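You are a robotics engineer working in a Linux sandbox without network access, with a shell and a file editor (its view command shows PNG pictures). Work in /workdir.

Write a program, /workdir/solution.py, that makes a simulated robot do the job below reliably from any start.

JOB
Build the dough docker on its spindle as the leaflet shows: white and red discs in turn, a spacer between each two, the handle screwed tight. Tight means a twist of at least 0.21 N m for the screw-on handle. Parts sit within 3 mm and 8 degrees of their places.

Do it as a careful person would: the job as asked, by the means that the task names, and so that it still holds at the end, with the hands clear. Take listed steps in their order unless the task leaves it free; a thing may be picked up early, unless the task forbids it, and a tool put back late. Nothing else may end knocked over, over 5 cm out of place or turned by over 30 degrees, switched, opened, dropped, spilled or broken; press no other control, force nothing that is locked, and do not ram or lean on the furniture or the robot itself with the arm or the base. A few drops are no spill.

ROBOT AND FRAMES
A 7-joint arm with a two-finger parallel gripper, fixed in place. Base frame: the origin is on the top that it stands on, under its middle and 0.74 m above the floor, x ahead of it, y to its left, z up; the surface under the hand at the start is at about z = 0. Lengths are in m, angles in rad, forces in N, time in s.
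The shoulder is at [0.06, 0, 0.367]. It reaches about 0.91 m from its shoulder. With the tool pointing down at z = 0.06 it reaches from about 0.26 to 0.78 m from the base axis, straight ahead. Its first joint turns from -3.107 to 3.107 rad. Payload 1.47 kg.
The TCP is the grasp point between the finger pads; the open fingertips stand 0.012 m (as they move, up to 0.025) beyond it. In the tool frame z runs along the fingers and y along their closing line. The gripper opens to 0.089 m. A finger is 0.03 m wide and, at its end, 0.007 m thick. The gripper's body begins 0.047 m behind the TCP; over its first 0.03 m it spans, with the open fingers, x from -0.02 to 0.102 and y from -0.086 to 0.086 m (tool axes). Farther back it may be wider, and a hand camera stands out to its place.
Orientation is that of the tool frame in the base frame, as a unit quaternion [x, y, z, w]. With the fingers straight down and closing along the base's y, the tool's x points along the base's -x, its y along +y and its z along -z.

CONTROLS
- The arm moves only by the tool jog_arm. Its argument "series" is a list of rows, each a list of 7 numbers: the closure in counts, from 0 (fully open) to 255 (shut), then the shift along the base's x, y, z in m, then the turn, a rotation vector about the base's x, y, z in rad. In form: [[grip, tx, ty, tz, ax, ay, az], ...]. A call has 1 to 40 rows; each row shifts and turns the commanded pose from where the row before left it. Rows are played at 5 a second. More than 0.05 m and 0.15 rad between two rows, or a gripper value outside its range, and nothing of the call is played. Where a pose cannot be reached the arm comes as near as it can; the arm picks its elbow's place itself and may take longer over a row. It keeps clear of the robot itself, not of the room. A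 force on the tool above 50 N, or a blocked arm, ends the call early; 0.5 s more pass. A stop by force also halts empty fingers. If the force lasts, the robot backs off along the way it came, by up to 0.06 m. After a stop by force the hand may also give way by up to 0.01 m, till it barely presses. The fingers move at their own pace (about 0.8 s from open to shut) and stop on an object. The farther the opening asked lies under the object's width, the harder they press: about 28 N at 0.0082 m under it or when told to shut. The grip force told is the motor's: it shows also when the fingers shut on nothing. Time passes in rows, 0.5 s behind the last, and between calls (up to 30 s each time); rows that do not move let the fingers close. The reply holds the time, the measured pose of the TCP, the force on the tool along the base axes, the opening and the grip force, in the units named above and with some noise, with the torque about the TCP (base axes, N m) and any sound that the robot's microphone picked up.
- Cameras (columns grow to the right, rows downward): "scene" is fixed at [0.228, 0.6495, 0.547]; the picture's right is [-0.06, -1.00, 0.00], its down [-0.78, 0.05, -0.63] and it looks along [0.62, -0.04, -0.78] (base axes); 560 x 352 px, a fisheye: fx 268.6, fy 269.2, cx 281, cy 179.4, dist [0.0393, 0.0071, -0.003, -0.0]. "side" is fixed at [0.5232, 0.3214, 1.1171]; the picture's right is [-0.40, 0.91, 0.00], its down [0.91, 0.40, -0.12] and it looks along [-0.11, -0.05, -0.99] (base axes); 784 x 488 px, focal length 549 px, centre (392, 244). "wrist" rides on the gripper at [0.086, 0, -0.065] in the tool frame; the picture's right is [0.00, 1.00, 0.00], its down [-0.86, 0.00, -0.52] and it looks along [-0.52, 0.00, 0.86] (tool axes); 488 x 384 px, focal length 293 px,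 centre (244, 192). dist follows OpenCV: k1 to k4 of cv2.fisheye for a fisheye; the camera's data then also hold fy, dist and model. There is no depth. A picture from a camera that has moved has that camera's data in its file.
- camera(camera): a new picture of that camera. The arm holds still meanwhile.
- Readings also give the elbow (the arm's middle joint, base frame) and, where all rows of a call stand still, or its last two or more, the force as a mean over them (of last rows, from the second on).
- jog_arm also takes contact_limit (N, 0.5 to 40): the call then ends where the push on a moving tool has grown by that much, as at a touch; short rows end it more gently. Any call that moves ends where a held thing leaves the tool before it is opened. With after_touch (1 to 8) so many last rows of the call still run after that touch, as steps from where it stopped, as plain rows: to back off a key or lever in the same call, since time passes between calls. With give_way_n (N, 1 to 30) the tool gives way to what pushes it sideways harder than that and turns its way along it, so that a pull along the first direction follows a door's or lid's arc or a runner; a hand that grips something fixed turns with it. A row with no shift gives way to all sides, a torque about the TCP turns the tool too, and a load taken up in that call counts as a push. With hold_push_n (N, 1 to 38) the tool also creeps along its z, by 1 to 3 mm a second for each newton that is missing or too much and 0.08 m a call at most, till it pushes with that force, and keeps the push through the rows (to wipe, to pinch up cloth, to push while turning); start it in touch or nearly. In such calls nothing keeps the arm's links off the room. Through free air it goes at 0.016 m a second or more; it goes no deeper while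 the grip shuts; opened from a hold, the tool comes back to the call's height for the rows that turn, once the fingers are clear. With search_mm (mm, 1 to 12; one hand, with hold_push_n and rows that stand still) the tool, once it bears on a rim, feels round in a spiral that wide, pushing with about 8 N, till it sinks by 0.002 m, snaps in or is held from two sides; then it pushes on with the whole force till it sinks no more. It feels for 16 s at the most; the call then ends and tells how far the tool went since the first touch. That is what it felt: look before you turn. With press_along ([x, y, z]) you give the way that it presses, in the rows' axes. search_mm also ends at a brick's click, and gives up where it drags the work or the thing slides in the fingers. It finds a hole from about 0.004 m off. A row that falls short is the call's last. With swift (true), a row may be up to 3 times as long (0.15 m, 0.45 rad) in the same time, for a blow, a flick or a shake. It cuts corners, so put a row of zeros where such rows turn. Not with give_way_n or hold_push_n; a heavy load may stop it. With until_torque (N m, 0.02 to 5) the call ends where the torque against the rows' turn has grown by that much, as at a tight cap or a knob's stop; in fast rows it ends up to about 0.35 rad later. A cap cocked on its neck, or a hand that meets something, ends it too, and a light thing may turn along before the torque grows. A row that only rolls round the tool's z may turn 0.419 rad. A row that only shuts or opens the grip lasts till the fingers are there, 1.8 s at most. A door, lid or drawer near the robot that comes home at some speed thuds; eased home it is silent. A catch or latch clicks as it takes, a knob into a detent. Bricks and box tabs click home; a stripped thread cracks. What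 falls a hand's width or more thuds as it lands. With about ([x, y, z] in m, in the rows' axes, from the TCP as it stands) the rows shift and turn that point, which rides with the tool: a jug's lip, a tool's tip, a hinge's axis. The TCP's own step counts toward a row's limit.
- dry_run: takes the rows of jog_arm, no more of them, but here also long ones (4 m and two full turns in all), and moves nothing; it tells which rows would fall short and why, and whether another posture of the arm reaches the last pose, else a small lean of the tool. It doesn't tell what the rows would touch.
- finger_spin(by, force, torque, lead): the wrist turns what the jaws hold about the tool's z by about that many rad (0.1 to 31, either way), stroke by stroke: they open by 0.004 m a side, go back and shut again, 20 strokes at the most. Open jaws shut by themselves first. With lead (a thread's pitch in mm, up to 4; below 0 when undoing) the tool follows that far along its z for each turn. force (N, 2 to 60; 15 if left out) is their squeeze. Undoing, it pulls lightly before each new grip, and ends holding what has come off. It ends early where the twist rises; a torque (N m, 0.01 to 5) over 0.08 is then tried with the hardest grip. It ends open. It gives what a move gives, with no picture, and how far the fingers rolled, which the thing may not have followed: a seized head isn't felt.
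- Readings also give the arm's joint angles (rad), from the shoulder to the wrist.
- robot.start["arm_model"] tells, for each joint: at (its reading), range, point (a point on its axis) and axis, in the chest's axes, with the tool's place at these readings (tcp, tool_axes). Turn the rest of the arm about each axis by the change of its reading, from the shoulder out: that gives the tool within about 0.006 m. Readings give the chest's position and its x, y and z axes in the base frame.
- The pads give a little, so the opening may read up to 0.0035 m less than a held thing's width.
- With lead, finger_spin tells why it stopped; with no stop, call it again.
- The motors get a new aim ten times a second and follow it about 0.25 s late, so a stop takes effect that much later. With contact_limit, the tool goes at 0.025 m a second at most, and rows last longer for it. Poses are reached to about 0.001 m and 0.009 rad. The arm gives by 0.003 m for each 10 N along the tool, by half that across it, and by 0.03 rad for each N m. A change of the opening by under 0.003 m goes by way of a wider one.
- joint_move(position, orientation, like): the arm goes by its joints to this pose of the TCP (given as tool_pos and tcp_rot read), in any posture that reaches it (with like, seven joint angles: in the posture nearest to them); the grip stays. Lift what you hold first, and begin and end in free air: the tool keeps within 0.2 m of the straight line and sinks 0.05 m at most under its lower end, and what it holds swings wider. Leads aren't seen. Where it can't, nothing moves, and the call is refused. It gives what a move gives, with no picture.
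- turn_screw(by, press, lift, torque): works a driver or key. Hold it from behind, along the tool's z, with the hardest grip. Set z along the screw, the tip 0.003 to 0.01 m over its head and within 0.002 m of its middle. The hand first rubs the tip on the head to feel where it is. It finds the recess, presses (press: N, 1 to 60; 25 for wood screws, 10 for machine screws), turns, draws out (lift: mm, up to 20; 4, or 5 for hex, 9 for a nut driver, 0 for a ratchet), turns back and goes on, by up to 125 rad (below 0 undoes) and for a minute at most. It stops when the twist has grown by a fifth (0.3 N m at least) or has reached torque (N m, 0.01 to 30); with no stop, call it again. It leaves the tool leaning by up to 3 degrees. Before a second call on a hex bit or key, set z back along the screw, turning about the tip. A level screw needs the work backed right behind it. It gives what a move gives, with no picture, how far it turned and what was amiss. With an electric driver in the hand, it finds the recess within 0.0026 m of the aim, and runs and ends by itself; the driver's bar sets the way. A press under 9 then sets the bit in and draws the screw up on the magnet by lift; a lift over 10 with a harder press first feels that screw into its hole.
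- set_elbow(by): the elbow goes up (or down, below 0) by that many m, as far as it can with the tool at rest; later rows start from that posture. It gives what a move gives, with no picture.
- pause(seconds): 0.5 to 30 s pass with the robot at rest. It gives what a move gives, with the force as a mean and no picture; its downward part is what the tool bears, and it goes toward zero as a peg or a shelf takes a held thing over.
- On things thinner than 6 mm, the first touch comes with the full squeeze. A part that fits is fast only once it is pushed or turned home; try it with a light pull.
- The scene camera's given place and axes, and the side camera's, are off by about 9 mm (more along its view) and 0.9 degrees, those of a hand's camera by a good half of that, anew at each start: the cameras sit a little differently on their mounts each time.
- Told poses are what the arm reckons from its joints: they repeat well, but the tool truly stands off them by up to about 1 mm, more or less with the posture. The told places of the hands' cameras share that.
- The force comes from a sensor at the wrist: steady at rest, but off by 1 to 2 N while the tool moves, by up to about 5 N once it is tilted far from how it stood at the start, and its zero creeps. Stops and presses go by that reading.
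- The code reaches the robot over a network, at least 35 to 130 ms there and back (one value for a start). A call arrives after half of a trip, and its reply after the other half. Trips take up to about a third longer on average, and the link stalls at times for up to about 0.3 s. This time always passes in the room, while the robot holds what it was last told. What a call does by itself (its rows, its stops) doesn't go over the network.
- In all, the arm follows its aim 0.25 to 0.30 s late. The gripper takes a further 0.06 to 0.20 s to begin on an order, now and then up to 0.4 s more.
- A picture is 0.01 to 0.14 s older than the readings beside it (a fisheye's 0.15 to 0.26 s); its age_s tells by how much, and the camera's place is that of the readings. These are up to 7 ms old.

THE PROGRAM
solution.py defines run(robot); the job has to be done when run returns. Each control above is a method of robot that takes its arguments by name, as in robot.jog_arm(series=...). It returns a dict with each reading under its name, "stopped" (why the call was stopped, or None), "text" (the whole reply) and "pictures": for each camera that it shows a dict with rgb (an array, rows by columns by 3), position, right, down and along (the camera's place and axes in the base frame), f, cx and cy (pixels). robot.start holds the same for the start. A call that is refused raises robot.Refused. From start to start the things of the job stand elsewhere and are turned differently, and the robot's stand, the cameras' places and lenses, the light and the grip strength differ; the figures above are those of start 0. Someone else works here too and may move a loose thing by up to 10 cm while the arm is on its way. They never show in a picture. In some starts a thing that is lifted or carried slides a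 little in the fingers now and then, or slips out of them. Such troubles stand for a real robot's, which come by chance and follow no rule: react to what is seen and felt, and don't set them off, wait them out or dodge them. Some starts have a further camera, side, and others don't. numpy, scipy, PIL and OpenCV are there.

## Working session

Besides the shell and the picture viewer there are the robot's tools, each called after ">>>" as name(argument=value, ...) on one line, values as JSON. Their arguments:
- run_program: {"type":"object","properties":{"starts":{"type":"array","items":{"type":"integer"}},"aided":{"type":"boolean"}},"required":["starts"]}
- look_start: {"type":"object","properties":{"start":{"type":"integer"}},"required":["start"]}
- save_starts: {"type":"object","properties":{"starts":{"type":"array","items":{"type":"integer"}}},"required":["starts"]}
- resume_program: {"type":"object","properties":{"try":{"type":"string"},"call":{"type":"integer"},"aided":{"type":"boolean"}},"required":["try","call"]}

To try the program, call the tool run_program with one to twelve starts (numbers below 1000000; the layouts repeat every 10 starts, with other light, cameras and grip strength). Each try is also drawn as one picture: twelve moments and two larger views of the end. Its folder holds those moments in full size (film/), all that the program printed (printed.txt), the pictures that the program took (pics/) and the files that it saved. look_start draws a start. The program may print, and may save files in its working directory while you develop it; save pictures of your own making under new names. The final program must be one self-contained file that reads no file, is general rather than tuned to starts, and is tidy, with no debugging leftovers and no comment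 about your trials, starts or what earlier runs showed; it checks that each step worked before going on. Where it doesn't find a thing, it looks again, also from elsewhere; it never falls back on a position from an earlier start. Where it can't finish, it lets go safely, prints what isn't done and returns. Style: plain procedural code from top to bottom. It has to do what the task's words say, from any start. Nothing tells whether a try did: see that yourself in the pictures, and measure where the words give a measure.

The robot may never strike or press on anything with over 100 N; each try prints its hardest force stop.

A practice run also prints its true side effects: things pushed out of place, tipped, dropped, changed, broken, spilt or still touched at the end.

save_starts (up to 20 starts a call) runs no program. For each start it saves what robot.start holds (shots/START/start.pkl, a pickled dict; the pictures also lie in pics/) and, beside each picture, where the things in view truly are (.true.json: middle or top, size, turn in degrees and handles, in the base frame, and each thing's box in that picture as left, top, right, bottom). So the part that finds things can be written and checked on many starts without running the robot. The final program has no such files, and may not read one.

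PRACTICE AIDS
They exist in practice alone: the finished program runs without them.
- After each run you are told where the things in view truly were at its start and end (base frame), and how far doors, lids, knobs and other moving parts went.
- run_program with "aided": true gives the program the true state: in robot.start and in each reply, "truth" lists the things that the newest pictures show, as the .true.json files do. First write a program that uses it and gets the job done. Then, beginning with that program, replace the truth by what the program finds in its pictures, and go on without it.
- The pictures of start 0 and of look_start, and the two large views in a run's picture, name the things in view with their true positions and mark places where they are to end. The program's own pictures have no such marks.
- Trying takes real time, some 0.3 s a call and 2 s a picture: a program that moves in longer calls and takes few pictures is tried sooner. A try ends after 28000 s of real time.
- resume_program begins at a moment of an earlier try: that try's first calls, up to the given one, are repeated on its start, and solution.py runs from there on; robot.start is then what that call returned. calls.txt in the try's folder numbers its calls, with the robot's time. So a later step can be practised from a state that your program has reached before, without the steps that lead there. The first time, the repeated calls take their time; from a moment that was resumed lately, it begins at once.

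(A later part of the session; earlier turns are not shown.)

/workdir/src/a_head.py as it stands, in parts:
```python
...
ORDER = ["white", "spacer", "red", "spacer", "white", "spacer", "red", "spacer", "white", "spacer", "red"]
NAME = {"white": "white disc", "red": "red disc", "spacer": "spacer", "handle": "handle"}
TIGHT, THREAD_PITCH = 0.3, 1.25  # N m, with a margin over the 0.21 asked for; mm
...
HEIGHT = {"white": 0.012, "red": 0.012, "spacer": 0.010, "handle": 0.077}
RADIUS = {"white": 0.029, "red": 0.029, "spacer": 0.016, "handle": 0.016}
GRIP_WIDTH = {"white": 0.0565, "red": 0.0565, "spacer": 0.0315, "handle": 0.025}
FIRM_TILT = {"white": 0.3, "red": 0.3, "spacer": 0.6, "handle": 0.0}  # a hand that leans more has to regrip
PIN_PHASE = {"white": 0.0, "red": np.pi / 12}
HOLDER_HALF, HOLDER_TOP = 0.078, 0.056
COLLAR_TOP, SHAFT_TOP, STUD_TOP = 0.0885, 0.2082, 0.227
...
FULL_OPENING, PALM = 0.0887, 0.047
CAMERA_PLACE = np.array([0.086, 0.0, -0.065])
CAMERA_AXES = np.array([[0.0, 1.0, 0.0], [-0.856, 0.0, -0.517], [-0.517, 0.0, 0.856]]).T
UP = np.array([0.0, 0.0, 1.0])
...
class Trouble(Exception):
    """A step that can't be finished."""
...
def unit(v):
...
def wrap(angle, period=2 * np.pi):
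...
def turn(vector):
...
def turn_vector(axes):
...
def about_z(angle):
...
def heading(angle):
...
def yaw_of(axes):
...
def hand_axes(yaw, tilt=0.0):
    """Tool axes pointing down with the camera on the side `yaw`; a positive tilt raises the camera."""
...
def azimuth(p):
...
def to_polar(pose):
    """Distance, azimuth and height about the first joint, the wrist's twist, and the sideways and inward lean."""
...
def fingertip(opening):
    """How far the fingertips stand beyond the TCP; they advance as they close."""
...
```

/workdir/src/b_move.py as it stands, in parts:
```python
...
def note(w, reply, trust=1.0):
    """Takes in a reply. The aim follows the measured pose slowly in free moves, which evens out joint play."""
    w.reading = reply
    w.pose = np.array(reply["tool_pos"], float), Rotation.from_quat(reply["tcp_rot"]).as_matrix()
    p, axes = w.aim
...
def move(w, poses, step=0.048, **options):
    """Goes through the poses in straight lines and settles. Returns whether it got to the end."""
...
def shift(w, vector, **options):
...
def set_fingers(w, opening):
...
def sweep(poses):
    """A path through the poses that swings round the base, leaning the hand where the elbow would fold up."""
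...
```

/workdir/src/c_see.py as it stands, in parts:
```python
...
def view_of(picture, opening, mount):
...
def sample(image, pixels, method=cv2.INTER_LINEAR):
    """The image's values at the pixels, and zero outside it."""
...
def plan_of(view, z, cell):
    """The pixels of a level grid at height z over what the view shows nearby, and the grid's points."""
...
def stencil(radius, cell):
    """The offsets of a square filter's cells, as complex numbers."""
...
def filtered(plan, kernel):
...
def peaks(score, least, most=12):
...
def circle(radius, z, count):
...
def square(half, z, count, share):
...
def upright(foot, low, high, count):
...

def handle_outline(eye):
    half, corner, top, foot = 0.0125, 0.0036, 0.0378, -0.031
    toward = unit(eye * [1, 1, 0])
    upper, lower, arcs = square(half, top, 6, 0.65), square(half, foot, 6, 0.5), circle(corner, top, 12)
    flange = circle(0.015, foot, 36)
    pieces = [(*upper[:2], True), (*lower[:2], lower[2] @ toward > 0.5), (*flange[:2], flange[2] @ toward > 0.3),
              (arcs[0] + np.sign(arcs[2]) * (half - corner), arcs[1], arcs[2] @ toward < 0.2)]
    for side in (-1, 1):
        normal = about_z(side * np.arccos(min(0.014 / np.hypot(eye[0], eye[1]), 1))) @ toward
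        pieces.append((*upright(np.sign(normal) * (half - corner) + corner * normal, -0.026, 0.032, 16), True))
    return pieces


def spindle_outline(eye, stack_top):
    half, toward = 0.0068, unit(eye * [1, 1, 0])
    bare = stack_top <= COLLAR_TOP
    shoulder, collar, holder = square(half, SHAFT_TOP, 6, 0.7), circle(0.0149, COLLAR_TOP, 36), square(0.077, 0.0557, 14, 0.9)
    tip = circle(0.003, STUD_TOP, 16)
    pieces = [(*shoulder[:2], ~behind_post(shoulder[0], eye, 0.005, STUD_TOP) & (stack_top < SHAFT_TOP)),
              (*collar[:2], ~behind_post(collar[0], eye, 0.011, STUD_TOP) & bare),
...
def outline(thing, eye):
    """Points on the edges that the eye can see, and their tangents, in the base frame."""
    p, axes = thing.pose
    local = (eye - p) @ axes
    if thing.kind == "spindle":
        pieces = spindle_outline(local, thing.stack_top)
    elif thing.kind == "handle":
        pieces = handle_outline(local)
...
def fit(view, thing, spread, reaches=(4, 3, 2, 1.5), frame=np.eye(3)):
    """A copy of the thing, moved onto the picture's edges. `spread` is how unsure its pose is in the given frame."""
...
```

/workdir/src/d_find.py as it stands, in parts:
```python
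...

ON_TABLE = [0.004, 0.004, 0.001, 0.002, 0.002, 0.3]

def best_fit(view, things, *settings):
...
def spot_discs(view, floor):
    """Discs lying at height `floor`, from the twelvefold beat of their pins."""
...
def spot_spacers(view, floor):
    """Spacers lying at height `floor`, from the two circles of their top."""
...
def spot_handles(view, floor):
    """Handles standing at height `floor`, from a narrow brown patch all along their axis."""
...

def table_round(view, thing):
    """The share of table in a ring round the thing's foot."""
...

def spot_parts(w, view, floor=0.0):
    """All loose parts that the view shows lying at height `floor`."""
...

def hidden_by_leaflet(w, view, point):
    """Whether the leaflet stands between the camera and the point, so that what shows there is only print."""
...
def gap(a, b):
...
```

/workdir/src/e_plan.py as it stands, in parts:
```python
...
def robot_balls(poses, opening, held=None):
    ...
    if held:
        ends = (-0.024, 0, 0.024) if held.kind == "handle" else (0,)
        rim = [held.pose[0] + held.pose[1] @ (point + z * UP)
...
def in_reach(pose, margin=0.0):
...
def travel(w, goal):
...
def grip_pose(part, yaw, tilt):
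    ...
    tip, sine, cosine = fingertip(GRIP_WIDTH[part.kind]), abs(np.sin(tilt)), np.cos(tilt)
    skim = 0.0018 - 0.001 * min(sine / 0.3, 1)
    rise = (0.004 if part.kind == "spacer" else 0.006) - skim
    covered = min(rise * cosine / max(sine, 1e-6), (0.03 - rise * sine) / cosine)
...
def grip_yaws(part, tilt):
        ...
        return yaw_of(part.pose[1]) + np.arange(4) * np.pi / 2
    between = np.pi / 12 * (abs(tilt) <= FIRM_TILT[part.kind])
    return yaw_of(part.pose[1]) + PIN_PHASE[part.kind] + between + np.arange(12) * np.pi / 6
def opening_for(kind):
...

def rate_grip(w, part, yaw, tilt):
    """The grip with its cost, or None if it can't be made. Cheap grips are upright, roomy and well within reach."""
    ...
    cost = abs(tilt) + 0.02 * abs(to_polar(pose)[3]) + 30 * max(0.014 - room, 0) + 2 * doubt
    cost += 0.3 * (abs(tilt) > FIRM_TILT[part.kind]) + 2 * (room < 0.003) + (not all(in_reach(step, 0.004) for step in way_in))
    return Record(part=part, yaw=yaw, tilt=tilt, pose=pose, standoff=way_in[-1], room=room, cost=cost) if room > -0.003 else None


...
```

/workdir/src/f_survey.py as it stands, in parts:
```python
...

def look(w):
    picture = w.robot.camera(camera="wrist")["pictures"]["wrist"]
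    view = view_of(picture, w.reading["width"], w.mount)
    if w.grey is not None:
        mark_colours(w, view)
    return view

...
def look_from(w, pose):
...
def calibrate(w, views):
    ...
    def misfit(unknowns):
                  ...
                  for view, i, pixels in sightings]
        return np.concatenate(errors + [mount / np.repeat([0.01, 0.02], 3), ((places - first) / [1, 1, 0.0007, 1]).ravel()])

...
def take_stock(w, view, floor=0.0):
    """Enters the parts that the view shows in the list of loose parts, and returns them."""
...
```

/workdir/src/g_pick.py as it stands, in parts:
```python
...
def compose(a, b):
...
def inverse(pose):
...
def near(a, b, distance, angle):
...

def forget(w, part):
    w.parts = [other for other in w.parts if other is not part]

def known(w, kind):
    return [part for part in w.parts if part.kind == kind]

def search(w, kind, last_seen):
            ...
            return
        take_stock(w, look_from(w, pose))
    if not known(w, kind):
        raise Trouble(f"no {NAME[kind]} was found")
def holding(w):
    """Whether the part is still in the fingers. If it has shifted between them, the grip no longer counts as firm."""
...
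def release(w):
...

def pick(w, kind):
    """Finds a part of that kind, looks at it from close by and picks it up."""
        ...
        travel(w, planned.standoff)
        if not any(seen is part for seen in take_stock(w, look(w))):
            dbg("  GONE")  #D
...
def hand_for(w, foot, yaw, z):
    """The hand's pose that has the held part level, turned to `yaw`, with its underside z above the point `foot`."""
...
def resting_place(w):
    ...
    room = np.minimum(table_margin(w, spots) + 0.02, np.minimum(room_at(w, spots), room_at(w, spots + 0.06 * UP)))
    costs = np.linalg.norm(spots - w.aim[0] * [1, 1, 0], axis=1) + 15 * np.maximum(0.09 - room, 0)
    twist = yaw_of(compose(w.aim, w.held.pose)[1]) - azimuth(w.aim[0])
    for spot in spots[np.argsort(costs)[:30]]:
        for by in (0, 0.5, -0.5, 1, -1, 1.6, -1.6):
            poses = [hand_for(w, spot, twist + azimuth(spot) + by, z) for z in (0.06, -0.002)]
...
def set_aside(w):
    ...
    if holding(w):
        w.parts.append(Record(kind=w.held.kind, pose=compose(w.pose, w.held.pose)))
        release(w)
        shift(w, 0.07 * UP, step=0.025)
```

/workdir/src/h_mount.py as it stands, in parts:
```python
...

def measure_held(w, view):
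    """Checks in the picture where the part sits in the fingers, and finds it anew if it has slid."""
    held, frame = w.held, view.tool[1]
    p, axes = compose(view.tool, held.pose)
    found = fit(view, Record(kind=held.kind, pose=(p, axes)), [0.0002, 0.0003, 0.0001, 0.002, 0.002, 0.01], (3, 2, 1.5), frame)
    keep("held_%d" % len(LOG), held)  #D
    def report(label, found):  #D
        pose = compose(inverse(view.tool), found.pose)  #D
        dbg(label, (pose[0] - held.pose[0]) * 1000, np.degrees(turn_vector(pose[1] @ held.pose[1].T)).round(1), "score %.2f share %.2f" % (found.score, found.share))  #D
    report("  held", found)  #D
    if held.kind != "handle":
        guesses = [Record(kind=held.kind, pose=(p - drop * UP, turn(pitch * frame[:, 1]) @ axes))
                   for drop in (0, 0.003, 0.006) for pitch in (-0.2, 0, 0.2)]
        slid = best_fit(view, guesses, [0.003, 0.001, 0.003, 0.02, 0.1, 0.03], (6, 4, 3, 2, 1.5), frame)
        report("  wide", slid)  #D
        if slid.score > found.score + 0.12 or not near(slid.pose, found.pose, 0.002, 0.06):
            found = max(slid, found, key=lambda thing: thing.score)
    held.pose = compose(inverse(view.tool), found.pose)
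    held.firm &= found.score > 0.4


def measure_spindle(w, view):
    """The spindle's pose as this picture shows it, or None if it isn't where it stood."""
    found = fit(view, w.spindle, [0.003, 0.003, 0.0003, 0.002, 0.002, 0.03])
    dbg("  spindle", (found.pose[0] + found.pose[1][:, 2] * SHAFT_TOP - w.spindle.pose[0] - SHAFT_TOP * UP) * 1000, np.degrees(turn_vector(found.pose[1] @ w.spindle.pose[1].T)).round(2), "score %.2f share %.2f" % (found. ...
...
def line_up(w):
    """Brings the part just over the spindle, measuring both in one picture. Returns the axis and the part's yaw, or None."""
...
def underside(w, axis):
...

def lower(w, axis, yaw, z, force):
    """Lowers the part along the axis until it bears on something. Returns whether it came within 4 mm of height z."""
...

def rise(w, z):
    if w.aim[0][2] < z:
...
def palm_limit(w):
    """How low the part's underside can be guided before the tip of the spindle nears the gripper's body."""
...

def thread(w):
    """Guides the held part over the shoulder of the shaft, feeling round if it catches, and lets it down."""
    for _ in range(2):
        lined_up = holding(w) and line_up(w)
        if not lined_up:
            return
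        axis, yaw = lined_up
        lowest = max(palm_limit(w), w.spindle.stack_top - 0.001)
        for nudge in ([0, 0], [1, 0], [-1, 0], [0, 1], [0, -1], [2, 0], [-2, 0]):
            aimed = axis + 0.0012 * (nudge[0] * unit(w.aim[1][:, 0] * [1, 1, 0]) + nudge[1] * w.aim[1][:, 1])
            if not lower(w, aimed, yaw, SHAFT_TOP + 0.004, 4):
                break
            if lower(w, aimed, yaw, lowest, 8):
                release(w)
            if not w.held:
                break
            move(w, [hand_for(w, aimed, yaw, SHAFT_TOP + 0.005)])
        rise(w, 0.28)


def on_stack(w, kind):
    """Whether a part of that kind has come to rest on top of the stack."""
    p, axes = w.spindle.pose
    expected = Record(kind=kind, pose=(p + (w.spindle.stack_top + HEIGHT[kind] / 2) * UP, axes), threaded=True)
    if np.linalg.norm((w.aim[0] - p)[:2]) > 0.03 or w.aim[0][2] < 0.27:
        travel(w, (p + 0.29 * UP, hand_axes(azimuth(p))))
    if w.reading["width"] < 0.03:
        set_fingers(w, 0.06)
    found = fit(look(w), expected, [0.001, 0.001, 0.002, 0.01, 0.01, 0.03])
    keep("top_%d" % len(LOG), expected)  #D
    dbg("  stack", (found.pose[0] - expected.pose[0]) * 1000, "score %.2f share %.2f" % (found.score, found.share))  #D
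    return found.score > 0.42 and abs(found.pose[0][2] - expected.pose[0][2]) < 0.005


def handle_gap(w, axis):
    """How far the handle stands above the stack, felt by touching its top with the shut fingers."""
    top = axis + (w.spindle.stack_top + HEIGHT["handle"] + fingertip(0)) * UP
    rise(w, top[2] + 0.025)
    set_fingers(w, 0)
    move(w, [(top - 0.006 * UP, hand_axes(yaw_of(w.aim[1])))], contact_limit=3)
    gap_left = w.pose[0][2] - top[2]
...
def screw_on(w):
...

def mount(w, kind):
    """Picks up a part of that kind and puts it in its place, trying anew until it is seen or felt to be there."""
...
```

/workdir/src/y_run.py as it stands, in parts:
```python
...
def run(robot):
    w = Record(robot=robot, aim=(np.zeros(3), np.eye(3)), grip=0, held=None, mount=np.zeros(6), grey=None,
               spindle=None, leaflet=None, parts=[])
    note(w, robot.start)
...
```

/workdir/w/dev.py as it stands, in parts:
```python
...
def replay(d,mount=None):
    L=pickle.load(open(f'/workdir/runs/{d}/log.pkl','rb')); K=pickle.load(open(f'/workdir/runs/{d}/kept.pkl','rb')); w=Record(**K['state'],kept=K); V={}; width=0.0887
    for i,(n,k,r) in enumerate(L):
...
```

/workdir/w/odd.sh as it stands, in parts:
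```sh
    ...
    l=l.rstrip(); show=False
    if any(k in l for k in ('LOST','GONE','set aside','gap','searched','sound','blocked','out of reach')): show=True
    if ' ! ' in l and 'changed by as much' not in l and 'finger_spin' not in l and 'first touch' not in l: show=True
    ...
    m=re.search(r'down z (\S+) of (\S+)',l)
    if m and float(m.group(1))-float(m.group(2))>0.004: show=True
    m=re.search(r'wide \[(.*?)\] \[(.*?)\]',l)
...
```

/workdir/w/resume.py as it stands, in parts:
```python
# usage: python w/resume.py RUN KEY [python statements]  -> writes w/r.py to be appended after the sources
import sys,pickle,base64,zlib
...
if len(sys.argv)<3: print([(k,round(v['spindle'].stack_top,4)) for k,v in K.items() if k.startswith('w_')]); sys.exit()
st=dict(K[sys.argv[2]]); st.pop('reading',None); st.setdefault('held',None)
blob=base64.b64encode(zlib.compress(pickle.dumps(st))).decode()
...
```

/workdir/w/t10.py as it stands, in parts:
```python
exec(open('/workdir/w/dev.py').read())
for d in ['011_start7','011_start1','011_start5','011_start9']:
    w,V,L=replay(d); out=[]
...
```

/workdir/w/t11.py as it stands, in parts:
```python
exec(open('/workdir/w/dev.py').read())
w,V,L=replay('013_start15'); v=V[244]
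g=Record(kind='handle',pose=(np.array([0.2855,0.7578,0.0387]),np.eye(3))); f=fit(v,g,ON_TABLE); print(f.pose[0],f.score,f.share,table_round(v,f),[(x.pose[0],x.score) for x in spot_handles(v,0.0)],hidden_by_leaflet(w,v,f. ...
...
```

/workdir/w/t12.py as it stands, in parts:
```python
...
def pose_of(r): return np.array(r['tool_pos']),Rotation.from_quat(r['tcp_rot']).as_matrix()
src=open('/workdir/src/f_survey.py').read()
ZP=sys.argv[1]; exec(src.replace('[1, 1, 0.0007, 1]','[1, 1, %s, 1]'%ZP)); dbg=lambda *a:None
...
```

View /workdir/w/a.png

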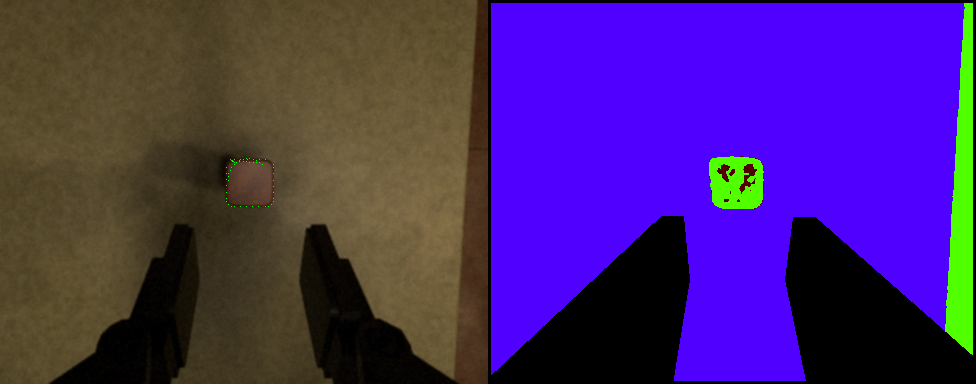

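```bash
cd /workdir && python - <<'E'
def edit(f,*pairs):
    s=open(f).read()
    for a,b in pairs:
        assert s.count(a)==1,(f,a,s.count(a)); s=s.replace(a,b)
    open(f,'w').write(s)
def swap(f,first,nxt,new):
    s=open(f).read(); a=s.index(first); b=s.index(nxt) if nxt else len(s); open(f,'w').write(s[:a]+new+s[b:])
open('w/ed.py','w').write('''def edit(f,*pairs):
    s=open(f).read()
    for a,b in pairs:
        assert s.count(a)==1,(f,a,s.count(a)); s=s.replace(a,b)
    open(f,'w').write(s)
def swap(f,first,nxt,new):
    s=open(f).read(); a=s.index(first); b=s.index(nxt) if nxt else len(s); open(f,'w').write(s[:a]+new+s[b:])
''')
edit('src/a_head.py',('[0.086, 0.0, -0.065]','[0.0863, 0.0, -0.0645]'))
edit('src/b_move.py',('np.array(reply["tool_pos"], float), Rot','np.array(reply["tool_pos"]) + w.offset, Rot'))
swap('src/c_see.py','def handle_outline(','def spindle_outline(','''def handle_outline(eye):
    half, corner, top, foot = 0.0125, 0.0036, 0.0378, -0.031

    def facing(piece):
        return np.sum(piece[2] * unit(eye - piece[0]), 1) > 0.1

    upper, lower = square(half, top, 6, 0.65), square(half, foot, 6, 0.5)
    flange, sole, arcs = circle(0.015, foot, 36), circle(0.015, foot - 0.006, 36), circle(corner, top, 12)
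    arcs = arcs[0] + np.sign(arcs[2]) * (half - corner), arcs[1], arcs[2]
    aside, end_on = np.hypot(eye[0], eye[1]), unit(eye - top * UP)[2] > 0.1
    pieces = [(*upper[:2], facing(upper) | end_on), (*lower[:2], facing(lower)), (*arcs[:2], facing(arcs) != end_on),
              (*flange[:2], facing(flange)), (*sole[:2], facing(sole) & (aside > eye[2]))]
    for side in (-1, 1):
        normal = about_z(side * np.arccos(min(0.014 / aside, 1))) @ unit(eye * [1, 1, 0])
        pieces.append((*upright(np.sign(normal) * (half - corner) + corner * normal, -0.026, 0.032, 16), aside > 0.2 * eye[2]))
    return pieces


''')
edit('src/d_find.py',('ON_TABLE = [0.004, 0.004, 0.001, 0.002, 0.002, 0.3]','ON_TABLE = [0.004, 0.004, 0.0001, 0.002, 0.002, 0.3]'))
swap('src/d_find.py','def spot_parts(','def hidden_by_leaflet(','''def on_holder(w, thing):
    u, v, _ = (thing.pose[0] - w.spindle.pose[0]) @ w.spindle.pose[1]
    return max(abs(u), abs(v)) < HOLDER_HALF and np.hypot(u, v) > RADIUS[thing.kind] + 0.008


def spot_parts(w, view, floor):
    """All loose parts that the view shows on the table, or on the holder if `floor` is the height of its top."""
    parts = spot_discs(view, floor)
    for thing in spot_handles(view, floor) + spot_spacers(view, floor):
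        stands_out = thing.score > 0.5 if floor else table_round(view, thing) > 0.55
        if stands_out and all(gap(thing, other) > 0.025 for other in parts):
            parts.append(thing)
    return [thing for thing in parts if on_holder(w, thing) == (floor > 0) and not hidden_by_leaflet(w, view, thing.pose[0])]


''')
edit('src/f_survey.py',('[1, 1, 0.0007, 1]','[1, 1, 0.0002, 1]'),
('''def look(w):
    picture = w.robot.camera(camera="wrist")["pictures"]["wrist"]
    view = view_of(picture, w.reading["width"], w.mount)
''','''def look(w):
    """Takes a picture. It also tells the hand's place, so the readings are brought into line with it."""
    view = view_of(w.robot.camera(camera="wrist")["pictures"]["wrist"], w.reading["width"], w.mount)
    change = 0.2 * np.clip(view.tool[0] - w.pose[0], -0.001, 0.001)
    w.offset, w.pose, w.aim = w.offset + change, (w.pose[0] + change, w.pose[1]), (w.aim[0] + change, w.aim[1])
'''))
edit('src/e_plan.py',('skim = 0.0018 - 0.001 * min(sine / 0.3, 1)','skim = 0.0018 - 0.0004 * min(sine / 0.3, 1)'))
edit('src/y_run.py',('''grip=0, held=None, mount=np.zeros(6), grey=None,
               spindle''','''grip=0, held=None, offset=np.zeros(3), mount=np.zeros(6),
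               grey=None, spindle'''))
edit('src/g_pick.py',('''        take_stock(w, look_from(w, pose))
''','''        view = look_from(w, pose)
        for floor in (0.0, HOLDER_TOP):
            take_stock(w, view, floor)
'''),('''def pick(w, kind):''','''def still_there(w, part):
    """Looks at the part from close by and updates its pose. Returns whether it shows."""
    view = look(w)
    if any(seen is part for seen in take_stock(w, view, HOLDER_TOP * on_holder(w, part))):
        return True
    found = fit(view, part, ON_TABLE)
    dbg("  REFIT %.2f" % found.score)  #D
    part.pose = found.pose
    return found.score > 0.45


def pick(w, kind):'''),('if not any(seen is part for seen in take_stock(w, look(w))):','if not still_there(w, part):'),
('15 * np.maximum(0.09 - room, 0)','15 * np.maximum(RADIUS[w.held.kind] + 0.045 - room, 0)'),
('''        w.parts.append(Record(kind=w.held.kind, pose=compose(w.pose, w.held.pose)))
''','''        p, axes = compose(down, w.held.pose)
        w.parts.append(Record(kind=w.held.kind, pose=(np.r_[p[:2], HEIGHT[w.held.kind] / 2], axes)))
'''))
swap('src/h_mount.py','def measure_held(','def measure_spindle(','''def measure_held(w, view):
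    """Checks in the picture where the part sits in the fingers, and finds it anew if it has slid."""
    held, frame = w.held, view.tool[1]
    p, axes = compose(view.tool, held.pose)
    found = fit(view, Record(kind=held.kind, pose=(p, axes)), [0.0002, 0.0005, 0.00005, 0.002, 0.002, 0.01], (3, 2, 1.5), frame)
    keep("held_%d" % len(LOG), held)  #D
    def report(label, found):  #D
        pose = compose(inverse(view.tool), found.pose)  #D
        dbg(label, (pose[0] - held.pose[0]) * 1000, np.degrees(turn_vector(pose[1] @ held.pose[1].T)).round(1), "score %.2f share %.2f" % (found.score, found.share))  #D
    report("  held", found)  #D
    leans = (0, -0.17, 0.17) if held.kind != "handle" else (0,)
    guesses = [Record(kind=held.kind, pose=(p + along * frame[:, 2], turn(frame @ [roll, pitch, 0]) @ axes))
               for along in (0, -0.003, 0.003) for pitch in leans for roll in (leans if held.kind in PIN_PHASE else (0,))]
    spread = {"handle": [0.0002, 0.0005, 0.003, 0.002, 0.003, 0.01], "spacer": [0.0005, 0.0005, 0.003, 0.002, 0.05, 0.01]}
    slid = best_fit(view, guesses, spread.get(held.kind, [0.0005, 0.0005, 0.003, 0.05, 0.05, 0.03]), (5, 4, 3, 2, 1.5), frame)
    report("  wide", slid)  #D
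    if slid.score > found.score + (0.12 if near(slid.pose, (p, axes), 0.0015, 0.05) else 0.02):
        found = slid
    held.pose = compose(inverse(view.tool), found.pose)
    held.firm &= found.score > (0.35 if held.kind == "handle" else 0.5)


''')
edit('src/h_mount.py',('[0.003, 0.003, 0.0003, 0.002, 0.002, 0.03]','[0.003, 0.003, 0.0001, 0.005, 0.005, 0.03]'))
swap('src/h_mount.py','def lower(','def rise(','''def lower(w, axis, yaw, z, force, step=0.048):
    """Lowers the part along the axis until it bears on something. Returns whether it came within 3 mm of height z."""
    move(w, [hand_for(w, axis, yaw, z)], step, contact_limit=force)
    dbg("  down z %.4f of %.4f" % (underside(w, axis), z), "off", (w.pose[0] - hand_for(w, axis, yaw, z)[0])[:2] * 1000, w.reading["ft_force"], w.reading["width"])  #D
    return holding(w) and underside(w, axis) < z + 0.003


''')
swap('src/h_mount.py','def thread(','def handle_gap(','''def thread(w):
    """Eases the held part over the shoulder of the shaft, feeling round if it catches, and lets it down."""
    for _ in range(3):
        lined_up = holding(w) and line_up(w)
        if not lined_up:
            return
        axis, yaw = lined_up
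        for nudge in ([0, 0, 0], [1, 0, 0], [-1, 0, 0], [0, 1, 0], [0, -1, 0]):
            aimed = axis + about_z(yaw_of(w.aim[1])) @ nudge * 0.001
            if not lower(w, aimed, yaw, SHAFT_TOP + 0.003, 4):
                break
            if lower(w, aimed, yaw, SHAFT_TOP - 0.008, 2.5, step=0.001):
                lower(w, aimed, yaw, max(palm_limit(w), w.spindle.stack_top + 0.001), 4)
                if w.held:
                    release(w)
            if not w.held:
                break
        rise(w, 0.28)


def on_stack(w, kind):
    """Whether a part of that kind is seen lying on top of the stack, from here or from another side."""
    p, axes = w.spindle.pose
    expected = Record(kind=kind, pose=(p + (w.spindle.stack_top + HEIGHT[kind] / 2) * UP, axes), threaded=True)
    if w.reading["width"] < 0.03:
        set_fingers(w, 0.06)
    for twist in (None, 1.0, -1.0):
        if twist:
            move(w, sweep([w.aim, (p + 0.29 * UP, hand_axes(azimuth(p) + twist))]))
        found = fit(look(w), expected, [0.001, 0.001, 0.002, 0.01, 0.01, 0.03])
        keep("top_%d" % len(LOG), expected)  #D
        dbg("  stack", (found.pose[0] - expected.pose[0]) * 1000, "score %.2f share %.2f" % (found.score, found.share))  #D
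        if found.score > 0.45 and abs(found.pose[0][2] - expected.pose[0][2]) < 0.005:
            return True
    return False


def take_back(w, kind):
    """Feels for a part that may hang on the shoulder of the shaft, and picks it off."""
    p, width = w.spindle.pose[0], GRIP_WIDTH[kind]
    set_fingers(w, width + 0.028)
    move(w, [(p + (SHAFT_TOP + fingertip(width)) * UP, hand_axes(yaw_of(w.aim[1])))], contact_limit=4)
    if set_fingers(w, width - 0.009) > width - 0.005:
        hanging = p + (SHAFT_TOP + HEIGHT[kind] / 2) * UP, np.eye(3)
        w.held = Record(kind=kind, pose=compose(inverse(w.pose), hanging), width=width, firm=False)
    dbg("  TAKE BACK", w.reading["width"])  #D
    set_fingers(w, 0 if w.held else opening_for(kind))
    shift(w, 0.055 * UP, step=0.01)


''')
swap('src/h_mount.py','def mount(',None,'''def stack_up(w):
    """Threads the held part on the spindle. Returns whether it is then seen in its place."""
    kind = w.held.kind
    thread(w)
    if holding(w) or np.linalg.norm((w.pose[0] - w.spindle.pose[0])[:2]) > 0.06:
        return False
    if on_stack(w, kind):
        w.spindle.stack_top += HEIGHT[kind]
        return True
    take_back(w, kind)
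    return False


def mount(w, kind):
    """Picks up a part of that kind and puts it in its place, trying anew until it is seen or felt to be there."""
    for _ in range(10):
        keep("w_%d" % len(LOG), {k: v for k, v in vars(w).items() if k not in ("robot", "reading")})  #D
        pick(w, kind)
        if holding(w) and w.held.firm and (screw_on(w) if kind == "handle" else stack_up(w)):
            return
        if holding(w):
            set_aside(w)
    raise Trouble(f"a {NAME[kind]} couldn't be put on the spindle")
''')
edit('w/resume.py',("st.setdefault('held',None)","st.setdefault('held',None); st.setdefault('offset',st['mount'][:3]*0)"))
edit('w/odd.sh',("'LOST','GONE',","'LOST','GONE','REFIT','TAKE',"),("float(m.group(1))-float(m.group(2))>0.004","float(m.group(1))-float(m.group(2))>0.003"))
E
cat > w/t14.py <<'E'
exec(open('/workdir/w/dev.py').read())
LOG=[]; keep=lambda *a:None
for d,ids in (('013_start12',(29,73,132,146,223)),('013_start15',(73,88,103,150,188)),('013_start14',(29,119,206)),('011_start7',(133,165,225))):
    w,V,L=replay(d)
    for i in ids:
        w.held=w.kept['held_%d'%i]; w.held.firm=True; p=w.held.pose; w.held.pose=(p[0]-[0,0,0.0007],p[1]); print(d,i,w.held.kind); t=time.time(); measure_held(w,V[i])
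print(time.time()-t)
for d in ('013_start15','013_start19','013_start12'):
    w,V,L=replay(d); S=[];F=[];miss=[]
    for i,v in V.items():
        T=[np.array(x['centre']) for x in v.truth if 'handle' in x['name']]
        for f in spot_handles(v,0.0):
            if T and np.linalg.norm(f.pose[0]-T[0])<0.02: S.append(f.score)
            elif table_round(v,f)>0.55: F.append((i,f.score))
    print(d,np.round(S,2),F)
E
python w/t14.py | tr '\n' '~' | sed 's/~  / /g' | tr '~' '\n' | sed -E 's/(\.[0-9]{2})[0-9]+/\1/g; s/ +/ /g'
```

```text
013_start12 29 white held [-0.14 -0.06 -0.00] [-0. 0. 0.6] score 0.19 share 0.95 wide [ 0.06 0.43 -2.92] [-9.9 -0.7 -0.1] score 0.73 share 0.92
013_start12 73 red held [-0.21 0.41 -0.01] [ 0. 0. -0.1] score 0.25 share 0.94 wide [ 0.08 0.27 -3.02] [ 8.6 -0.4 -0.1] score 0.74 share 0.93
013_start12 132 white held [-0.23 0.31 -0.01] [-0. 0. 0.7] score 0.25 share 0.95 wide [ 0.23 0.26 -2.5 ] [ 4.2 -0.5 0.1] score 0.70 share 0.94
013_start12 146 white held [-0.30 0.29 -0.03] [-0. -0.1 0.2] score 0.59 share 0.96 wide [ 0.22 0.30 -0.50] [ 0.1 -0.5 0.3] score 0.71 share 0.94
013_start12 223 spacer held [-0.18 0.13 -0.01] [-0. -0. -0.] score 0.25 share 0.83 wide [ 0.55 0.04 -0.48] [ -0. -25.1 -0.3] score 0.66 share 0.85
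013_start15 73 spacer held [-0.57 -0.07 -0.02] [-0. -0. -0.] score 0.68 share 0.85 wide [-0.89 -0.04 0.17] [-0. -0.9 -0. ] score 0.73 share 0.85
013_start15 88 white held [-0.81 -0.08 -0.04] [ 0. 0. -0.] score 0.61 share 0.96 wide [-0.71 -0.06 -0.30] [ 0.2 0.5 -0.2] score 0.63 share 0.95
013_start15 103 spacer held [ 0.23 -0.05 0.01] [-0. 0. 0.] score 0.25 share 0.83 wide [-1.07 -0.06 -2.66] [-0. -1.1 -0. ] score 0.71 share 0.83
013_start15 150 red held [-0.47 -0.08 -0.02 ] [-0. -0. 0.2] score 0.70 share 0.96 wide [-0.54 -0.08 -0.01] [-0.2 -0.2 0.2] score 0.71 share 0.96
013_start15 188 white held [-0.21 -0.02 -0.00] [ 0. 0.1 -0.1] score 0.39 share 0.95 wide [-0.05 -0.06 0.00] [0.9 2.1 0.4] score 0.60 share 0.95
013_start14 29 white held [-0.60 0.47 -0.04] [ 0.1 -0. -1.3] score 0.45 share 0.95 wide [ 0.02 0.17 -0.97] [ 3. -0. -0.1] score 0.74 share 0.96
013_start14 119 red held [-0.45 0.22 -0.04] [-0. -0.1 -0. ] score 0.64 share 0.95 wide [ 0.12 0.14 -0.69] [ 0.2 -0.5 0.1] score 0.73 share 0.95
013_start14 206 handle held [ 0.36 -0.11 0.02] [ 0. 0. -0.] score 0.43 share 0.53 wide [ 0.06 -0.07 0.60] [ 0. 0.1 -0. ] score 0.59 share 0.53
011_start7 133 red held [-0.81 -0.37 -0.05] [-0. 0. 1.1] score 0.43 share 0.95 wide [ 0.16 0.11 -1.60] [-2.9 0. 0.1] score 0.75 share 0.94
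011_start7 165 white held [ 0.16 -0.55 0.01] [-0. -0. -0.3] score 0.19 share 0.96 wide [-1.02 0.12 5.07] [ -1.5 -12.3 -0.1] score 0.65 share 0.98
011_start7 225 handle held [0.56 0.17 0.02] [-0. 0.1 -0.1] score 0.44 share 0.49 wide [0.21 0.10 1.18] [-0. 0.2 -0. ] score 0.53 share 0.41
0.02
013_start15 [0.71 0.7 0.69 0.7 0.75 0.7 0.74 0.72 0.77 0.76 0.76 0.77 0.76 0.76 0.77 0.74 0.77 0.76 0.77 0.78 0.78 0.75] []
013_start19 [0.81 0.75 0.64 0.64 0.7 0.63 0.64 0.64 0.68 0.66] []
013_start12 [0.82 0.82 0.83 0.72 0.72 0.71 0.77 0.63 0.79 0.78 0.77 0.56 0.73 0.74 0.75 0.78 0.78 0.78 0.74 0.78 0.75 0.6 ] []
```

```bash
cd /workdir && python - <<'E'
exec(open('w/ed.py').read())
swap('src/a_head.py','NAME = {','PIN_PHASE = {','''NAME = {"white": "white disc", "red": "red disc", "spacer": "spacer", "handle": "handle", "toppled": "handle"}
TIGHT, THREAD_PITCH = 0.3, 1.25  # N m, with a margin over the 0.21 asked for; mm

# The parts. A loose part's origin is its middle; the spindle's is on the table, under its axis.
# "toppled" is the handle lying on its side, with x toward its threaded end. A hand that leans past FIRM_TILT regrips.
HEIGHT = {"white": 0.012, "red": 0.012, "spacer": 0.010, "handle": 0.077, "toppled": 0.0275}
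RADIUS = {"white": 0.029, "red": 0.029, "spacer": 0.016, "handle": 0.016, "toppled": 0.04}
GRIP_WIDTH = {"white": 0.0565, "red": 0.0565, "spacer": 0.0315, "handle": 0.0255, "toppled": 0.0255}
FIRM_TILT = {"white": 0.3, "red": 0.3, "spacer": 0.6, "handle": 0.0, "toppled": -1.0}
TOPPLE = Rotation.from_euler("y", -92, degrees=True).as_matrix()
''')
edit('src/c_see.py',('''    p, axes = thing.pose
    local = (eye - p) @ axes
''','''    p, axes = thing.pose
    axes = axes @ TOPPLE if thing.kind == "toppled" else axes
    local = (eye - p) @ axes
'''),('elif thing.kind == "handle":','elif thing.kind in ("handle", "toppled"):'))
edit('src/d_find.py',('def table_round(','''def spot_toppled(view, floor):
    """Handles lying at height `floor`, from a brown bar that stands alone."""
    cell = 0.003
    pixels, points = plan_of(view, floor + 0.02, cell)
    plan, yaws, scores = sample(view.brown, pixels), np.arange(18) * np.pi / 18, []
    for yaw in yaws:
        at = stencil(0.065, cell) * np.exp(-1j * yaw)
        bar, frame = (abs(at.real) < 0.034) & (abs(at.imag) < 0.012), (abs(at.real) < 0.055) & (abs(at.imag) < 0.03)
        scores.append(filtered(plan, bar / bar.sum() - (frame & ~bar) / (frame & ~bar).sum()))
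    score, best, found = np.max(scores, 0), np.argmax(scores, 0), []
    for at in peaks(score, 0.4, 3):
        middle = points[at] + (HEIGHT["toppled"] / 2 - 0.02) * UP
        guesses = [Record(kind="toppled", pose=(middle + ahead * heading(yaw), about_z(yaw)))
                   for yaw in yaws[best[at]] + [0, np.pi] for ahead in (-0.002, 0.003, 0.008)]
        found.append(best_fit(view, guesses, ON_TABLE, (6, 4, 3, 2, 1.5)))
        dbg("  TOPPLED", found[-1].pose[0], round(np.degrees(yaw_of(found[-1].pose[1]))), [round(float(fit(view, g, ON_TABLE, (6, 4, 3, 2, 1.5)).score), 2) for g in guesses])  #D
    return [thing for thing in found if thing.score > 0.52 and thing.share > 0.6]


def table_round('''),
('''    for thing in spot_handles(view, floor) + spot_spacers(view, floor):
''','''    handles = spot_handles(view, floor) + (spot_toppled(view, floor) if w.handle_fell else [])
    for thing in sorted(handles, key=lambda thing: -thing.score) + spot_spacers(view, floor):
'''),('if stands_out and all(gap(thing, other) > 0.025 for other in parts):',
 'if stands_out and all(gap(thing, other) > max(RADIUS[thing.kind], RADIUS[other.kind]) + 0.01 for other in parts):'))
edit('src/y_run.py',('parts=[])','parts=[], handle_fell=False)'))
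edit('src/e_plan.py',('rise = (0.004 if part.kind == "spacer" else 0.006) - skim','rise = {"spacer": 0.004, "toppled": 0.016}.get(part.kind, 0.006) - skim'),
('''    between = np.pi''','''    if part.kind == "toppled":
        return yaw_of(part.pose[1]) + np.arange(2) * np.pi
    between = np.pi'''),
('def rate_grip(','''def uprights(part, yaw, tilt):
    """Whether the part is a toppled handle that this grip can stand up again."""
    return part.kind == "toppled" and tilt > 0.8 and abs(wrap(yaw - yaw_of(part.pose[1]))) < 1


def rate_grip('''),
('''    cost += 0.3 * (abs(tilt) > FIRM_TILT[part.kind]) + 2 * (room < 0.003) + (not all(in_reach(step, 0.004) for step in way_in))
    return Record(part=part, yaw=yaw, tilt=tilt, pose=pose, standoff=way_in[-1], room=room, cost=cost) if room > -0.003 else None
''','''    cost += 0.3 * (abs(tilt) > FIRM_TILT[part.kind]) + 1.5 * (part.kind == "toppled" and not uprights(part, yaw, tilt))
    cost += 2 * (room < 0.003) + (not all(in_reach(step, 0.004) for step in way_in))
    if room < -0.003:
        return None
    return Record(part=part, yaw=yaw, tilt=tilt, pose=pose, standoff=way_in[-1], room=room, cost=cost)
'''),('ends = (-0.024, 0, 0.024) if held.kind == "handle" else (0,)','ends = (-0.024, 0, 0.024) if held.kind == "handle" else (0,)'))
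edit('src/g_pick.py',('if part.kind == kind]','if NAME[part.kind] == NAME[kind]]'),
('''        take_stock(w, view, floor)
    if not known''','''        take_stock(w, view, floor)
    if not known''') if False else ('''        view = look_from(w, pose)
''','''        w.handle_fell = kind == "handle"
        view = look_from(w, pose)
'''),
('''            forget(w, part)
            move(w, [(w.aim''','''            if uprights(part, grip.yaw, grip.tilt):
                w.held.kind, w.held.pose = "handle", (w.held.pose[0], axes @ TOPPLE)
            forget(w, part)
            move(w, [(w.aim'''),
('''    twist = yaw_of(compose(w.aim, w.held.pose)[1]) - azimuth(w.aim[0])
''','''    twist = 0 if w.held.kind == "toppled" else yaw_of(w.held.pose[1].T @ [[1], [0], [0]]) * -1
''') if False else ('''    twist = yaw_of(compose(w.aim, w.held.pose)[1]) - azimuth(w.aim[0])
''','''    camera_side = yaw_of(w.held.pose[1].T)
    twist = 0 if w.held.kind == "toppled" else to_polar(w.aim)[3] - camera_side
'''),
('for by in (0, 0.5, -0.5, 1, -1, 1.6, -1.6):','for by in (0, 0.5, -0.5, 1, -1, 1.6, -1.6, 2.2, -2.2):'))
edit('w/resume.py',("st.setdefault('held',None);","st.setdefault('held',None); st.setdefault('handle_fell',False);"))
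s=open('w/dev.py').read().replace("w=Record(**K['state'],kept=K);","w=Record(**{'handle_fell':False,'held':None,**K['state']},kept=K);"); open('w/dev.py','w').write(s)
E
python w/resume.py 013_start14; python w/resume.py 013_start15; grep -n "" runs/013_start14/calls.txt | sed -n 196,200p
```

```text
[('w_20', 0.0885), ('w_35', 0.1005), ('w_50', 0.1105), ('w_65', 0.1225), ('w_80', 0.1325), ('w_95', 0.1445), ('w_110', 0.1545), ('w_125', 0.1665), ('w_140', 0.1765), ('w_155', 0.1885), ('w_170', 0.1985), ('w_182', 0.1985), ('w_197', 0.2105)]
[('w_19', 0.0885), ('w_34', 0.1005), ('w_49', 0.1105), ('w_64', 0.1225), ('w_79', 0.1325), ('w_94', 0.1445), ('w_141', 0.1545), ('w_156', 0.1665), ('w_179', 0.1765), ('w_194', 0.1885), ('w_209', 0.1985), ('w_221', 0.1985), ('w_236', 0.2105)]
196:196 337.1 s jog_arm
197:197 337.2 s camera
198:198 337.5 s dry_run
199:199 341.0 s jog_arm
200:200 341.2 s camera
```

```bash
cd /workdir && python - <<'E'
exec(open('w/ed.py').read())
edit('src/d_find.py',('if w.handle_fell else []','if w.spindle.stack_top > SHAFT_TOP else []'))
edit('src/g_pick.py',('        w.handle_fell = kind == "handle"\n',''))
edit('src/y_run.py',(', handle_fell=False)',')'))
E
cat > w/s1.py <<'E'

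def get_firm(w, kind):
    for _ in range(5):
        pick(w, kind)
        if holding(w) and w.held.firm: return
        if holding(w): set_aside(w)
    raise Trouble("no firm grip")
def scenario(w):
    c = w.spindle.pose[0]
    for off, twist, z in (((0.16, 0.0), 0.0, 0.10), ((0.1, -0.2), 2.0, 0.2), ((0.0, 0.2), -1.5, 0.12), ((0.14, 0.1), 0.8, 0.25)):
        get_firm(w, "handle")
        p = c + [*off, z + 0.06]
        travel(w, (p, hand_axes(azimuth(p) + twist, -0.5))); release(w); note(w, w.robot.pause(seconds=2))
        dbg("DROPPED")
    get_firm(w, "handle"); set_aside(w)
    print("scenario done")
E
python w/resume.py 013_start14 w_197 "scenario(w); count = 0" && w/build.sh w/s1.py w/r.py
```

```text
(no output)
```

>>> resume_program(try="013_start14", call=197, aided=true)

```text
start 14: the program crashed; ended at 463 s after 65 calls; force stops 0; side effects: docker handle on the floor; picture: runs/014_start14/film.png
truly, at the start (base frame, m): pin disc middle [0.377, 0.367, 0.006], turned 128.0 degrees; spacer ring middle [0.37, 0.479, 0.005], turned 94.0 degrees; pin disc middle [0.24, 0.283, 0.006], turned 128.0 degrees; spacer ring middle [0.265, 0.585, 0.005], turned 102.0 degrees; pin disc middle [0.185, 0.179, 0.006], turned 124.0 degrees; spacer ring middle [0.253, 0.671, 0.005], turned 73.0 degrees; pin disc middle [0.372, 0.178, 0.006], turned -175.0 degrees; spacer ring middle [0.161, 0.554, 0.005], turned 130.0 degrees; pin disc middle [0.287, 0.087, 0.006], turned -163.0 degrees; spacer ring middle [0.182, 0.645, 0.005], turned 114.0 degrees; pin disc middle [0.178, 0.053, 0.006], turned -146.0 degrees; screw-on handle middle [0.07, 0.689, 0.039], turned 80.0 degrees; docker spindle middle [0.22, 0.42, 0.12], turned 90.0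 degrees; granite holder middle [0.22, 0.42, 0.028], turned 90.0 degrees
truly, at the end (base frame, m): pin disc middle [0.22, 0.42, 0.139], turned -180.0 degrees; spacer ring middle [0.22, 0.42, 0.171], turned 148.0 degrees; pin disc middle [0.22, 0.42, 0.117], turned 0.0 degrees; spacer ring middle [0.22, 0.421, 0.193], turned 102.0 degrees; pin disc middle [0.22, 0.42, 0.182], turned -180.0 degrees; spacer ring middle [0.22, 0.419, 0.149], turned 39.0 degrees; pin disc middle [0.22, 0.42, 0.16], turned -180.0 degrees; spacer ring middle [0.22, 0.419, 0.106], turned 126.0 degrees; pin disc middle [0.22, 0.42, 0.095], turned -89.0 degrees; spacer ring middle [0.22, 0.419, 0.128], turned 135.0 degrees; pin disc middle [0.22, 0.42, 0.204], turned -90.0 degrees; screw-on handle middle [0.56, 0.388, -0.726], turned 151.0 degrees; docker spindle middle [0.22, 0.42, 0.12], turned 90.0 degrees; granite holder middle [0.22, 0.42, 0.028], turned 90.0 degrees
calls 65 real s 207 clock 463.1
Traceback (most recent call last):
  File "solution.py", line 1406, in run
    try: job(Spy(robot))
         ~~~^^^^^^^^^^^^
  File "solution.py", line 1375, in run
    scenario(w); count = 0
    ~~~~~~~~^^^
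  File "solution.py", line 1364, in scenario
    get_firm(w, "handle")
    ~~~~~~~~^^^^^^^^^^^^^
  File "solution.py", line 1357, in get_firm
    pick(w, kind)
    ~~~~^^^^^^^^^
  File "solution.py", line 1065, in pick
    raise Trouble(f"there is no room to grip a {NAME[kind]}")
<run_path>.Trouble: there is no room to grip a handle
```

```bash
cd /workdir && grep -v -E 'at grip|changed by as' runs/014_start14/dbg.txt | sed -E 's/np.float64//g; s/(\.[0-9]{3})[0-9]+/\1/g; s/ +/ /g' | cut -c1-160 | head -60; python - <<'E'
import pickle
L=pickle.load(open('/workdir/runs/014_start14/log.pkl','rb'))
for i,(n,k,r) in enumerate(L):
    if n=='pause': print(i+1,r['tool_pos'],[(t['centre'],t['yaw'],t.get('tilt')) for t in r['truth'] if 'handle' in t['name']])
E
```

```text
[1] pick handle [0.072 0.689 0.038] twist -0.18 tilt 0.00 room 0.031 cost 0.00
[3] TOPPLED [0.072 0.683 0.013] 92 [0.2, 0.23, 0.3, 0.18, 0.21, 0.2]
[3] TOPPLED [0.036 0.550 0.013] -126 [0.32, 0.3, 0.3, 0.33, 0.26, 0.31]
[3] TOPPLED [-0.216 0.519 0.013] -92 [0.11, 0.12, 0.1, 0.14, 0.13, 0.09]
[6] closed 0.026 [-0.2, 0.0, 0.3]
[10] DROPPED
[12] TOPPLED [0.213 0.391 0.013] 83 [0.37, 0.41, 0.49, 0.36, 0.33, 0.37]
[12] TOPPLED [0.469 0.353 0.013] -91 [0.31, 0.31, 0.18, 0.33, 0.3, 0.3]
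[12] TOPPLED [0.426 0.456 0.013] 43 [0.69, 0.69, 0.69, 0.68, 0.69, 0.69]
[12] TOPPLED [0.214 0.396 0.069] -98 [0.38, 0.29, 0.36, 0.4, 0.28, 0.46]
[12] TOPPLED [0.435 0.378 0.069] -91 [0.32, 0.34, 0.31, 0.35, 0.38, 0.36]
[12] TOPPLED [0.390 0.477 0.069] -138 [0.42, 0.43, 0.37, 0.53, 0.55, 0.4]
[13] pick handle [0.426 0.456 0.013] twist -0.14 tilt 0.90 room 0.011 cost 1.31
[15] TOPPLED [0.420 0.452 0.013] -139 [0.32, 0.34, 0.35, 0.4, 0.48, 0.38]
[15] TOPPLED [0.461 0.343 0.013] -86 [0.09, 0.07, 0.09, 0.1, 0.06, 0.11]
[15] TOPPLED [0.631 0.452 0.013] 136 [0.12, 0.11, 0.18, 0.18, 0.15, 0.12]
[15] REFIT 0.34
[15] GONE
[17] TOPPLED [0.420 0.452 0.013] -139 [0.41, 0.56, 0.53, 0.61, 0.61, 0.61]
[17] TOPPLED [0.493 0.697 0.013] 158 [0.28, 0.12, 0.16, 0.11, 0.19, 0.18]
[17] TOPPLED [0.532 0.143 0.013] -124 [0.09, 0.11, 0.09, 0.08, 0.11, 0.11]
[17] TOPPLED [0.419 0.454 0.069] -139 [0.33, 0.35, 0.24, 0.4, 0.32, 0.46]
[17] TOPPLED [0.481 0.652 0.069] 145 [0.21, 0.16, 0.13, 0.14, 0.13, 0.13]
[17] TOPPLED [0.508 0.197 0.069] 105 [0.14, 0.1, 0.1, 0.06, 0.1, 0.06]
[18] pick handle [0.420 0.452 0.013] twist -0.18 tilt 0.00 room 0.036 cost 1.87
[20] TOPPLED [0.420 0.452 0.013] -139 [0.2, 0.32, 0.33, 0.46, 0.35, 0.33]
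[20] TOPPLED [0.529 0.447 0.013] -47 [0.08, 0.06, 0.07, 0.09, 0.12, 0.08]
[20] TOPPLED [0.486 0.313 0.013] 61 [0.22, 0.26, 0.21, 0.19, 0.18, 0.19]
[20] REFIT 0.46
[23] closed 0.026 [-0.2, -0.2, 0.4]
[24] set aside at [0.397 0.447 0.024]
[30] pick handle [0.397 0.447 0.013] twist 1.01 tilt 0.90 room 0.028 cost 1.30
[32] TOPPLED [0.397 0.447 0.013] 110 [0.56, 0.36, 0.34, 0.22, 0.35, 0.36]
[32] TOPPLED [0.498 0.642 0.013] 21 [0.15, 0.13, 0.2, 0.17, 0.19, 0.19]
[32] TOPPLED [0.506 0.424 0.013] 163 [0.11, 0.07, 0.12, 0.12, 0.08, 0.09]
[35] closed 0.026 [0.1, 0.2, 0.3]
[36] set aside at [0.415 0.389 0.042]
[42] pick handle [0.420 0.374 0.038] twist -0.45 tilt 0.00 room 0.070 cost 0.06
[44] TOPPLED [0.411 0.372 0.013] 16 [0.24, 0.3, 0.29, 0.25, 0.25, 0.25]
[44] TOPPLED [0.482 0.425 0.013] 90 [0.34, 0.37, 0.36, 0.3, 0.31, 0.32]
[44] TOPPLED [0.479 0.454 0.013] 95 [0.12, 0.21, 0.2, 0.19, 0.17, 0.2]
[47] closed 0.026 [0.0, 0.2, 0.2]
[49] ! jog_arm [0.347, 0.255, 0.232] 0.0 [-0.1, 0.1, 0.3] ['heard: thud, thud, thud, thud', 'stopped in row 18: the held thing left the tool; the commanded pose
[51] DROPPED
[53] TOPPLED [0.220 0.391 0.013] 92 [0.4, 0.4, 0.49, 0.34, 0.4, 0.23]
[53] TOPPLED [0.469 0.335 0.013] -91 [0.22, 0.22, 0.25, 0.36, 0.33, 0.32]
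[53] TOPPLED [-0.141 0.587 0.013] 80 [0.3, 0.33, 0.23, 0.28, 0.27, 0.32]
[53] TOPPLED [0.435 0.378 0.069] -91 [0.29, 0.33, 0.31, 0.31, 0.39, 0.39]
[53] TOPPLED [0.210 0.410 0.069] 88 [0.34, 0.43, 0.36, 0.38, 0.32, 0.4]
[53] TOPPLED [0.062 0.591 0.069] -108 [0.41, 0.41, 0.29, 0.38, 0.46, 0.34]
[55] TOPPLED [0.050 0.593 0.013] 79 [0.36, 0.25, 0.3, 0.31, 0.31, 0.35]
[55] TOPPLED [-0.320 0.303 0.013] 79 [0.37, 0.37, 0.36, 0.32, 0.37, 0.37]
[55] TOPPLED [-0.25 0.734 0.013] 79 [0.38, 0.43, 0.42, 0.31, 0.33, 0.37]
[55] TOPPLED [-0.274 0.343 0.069] -102 [0.17, 0.19, 0.19, 0.17, 0.2, 0.18]
[55] TOPPLED [0.046 0.581 0.069] -103 [0.31, 0.27, 0.3, 0.29, 0.36, 0.31]
[55] TOPPLED [-0.217 0.702 0.069] 79 [0.33, 0.35, 0.45, 0.35, 0.34, 0.3]
[57] TOPPLED [-0.329 0.025 0.013] -66 [0.23, 0.18, 0.21, 0.13, 0.31, 0.27]
[57] TOPPLED [-0.247 0.082 0.013] -104 [0.23, 0.2, 0.21, 0.24, 0.22, 0.13]
[57] TOPPLED [0.248 0.436 0.013] 29 [0.36, 0.39, 0.35, 0.35, 0.32, 0.34]
[57] TOPPLED [-0.286 0.089 0.069] 77 [0.23, 0.27, 0.25, 0.19, 0.13, 0.14]
10 [0.3814, 0.4205, 0.1586] [([0.42, 0.453, 0.014], 131.0, 92)]
27 [0.3973, 0.4459, 0.0271] [([0.397, 0.446, 0.014], 20.0, 92)]
39 [0.4152, 0.3887, 0.0439] [([0.42, 0.374, 0.039], 21.0, 1)]
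51 [0.3481, 0.2553, 0.2322] [([0.56, 0.388, -0.726], 151.0, 92)]
```

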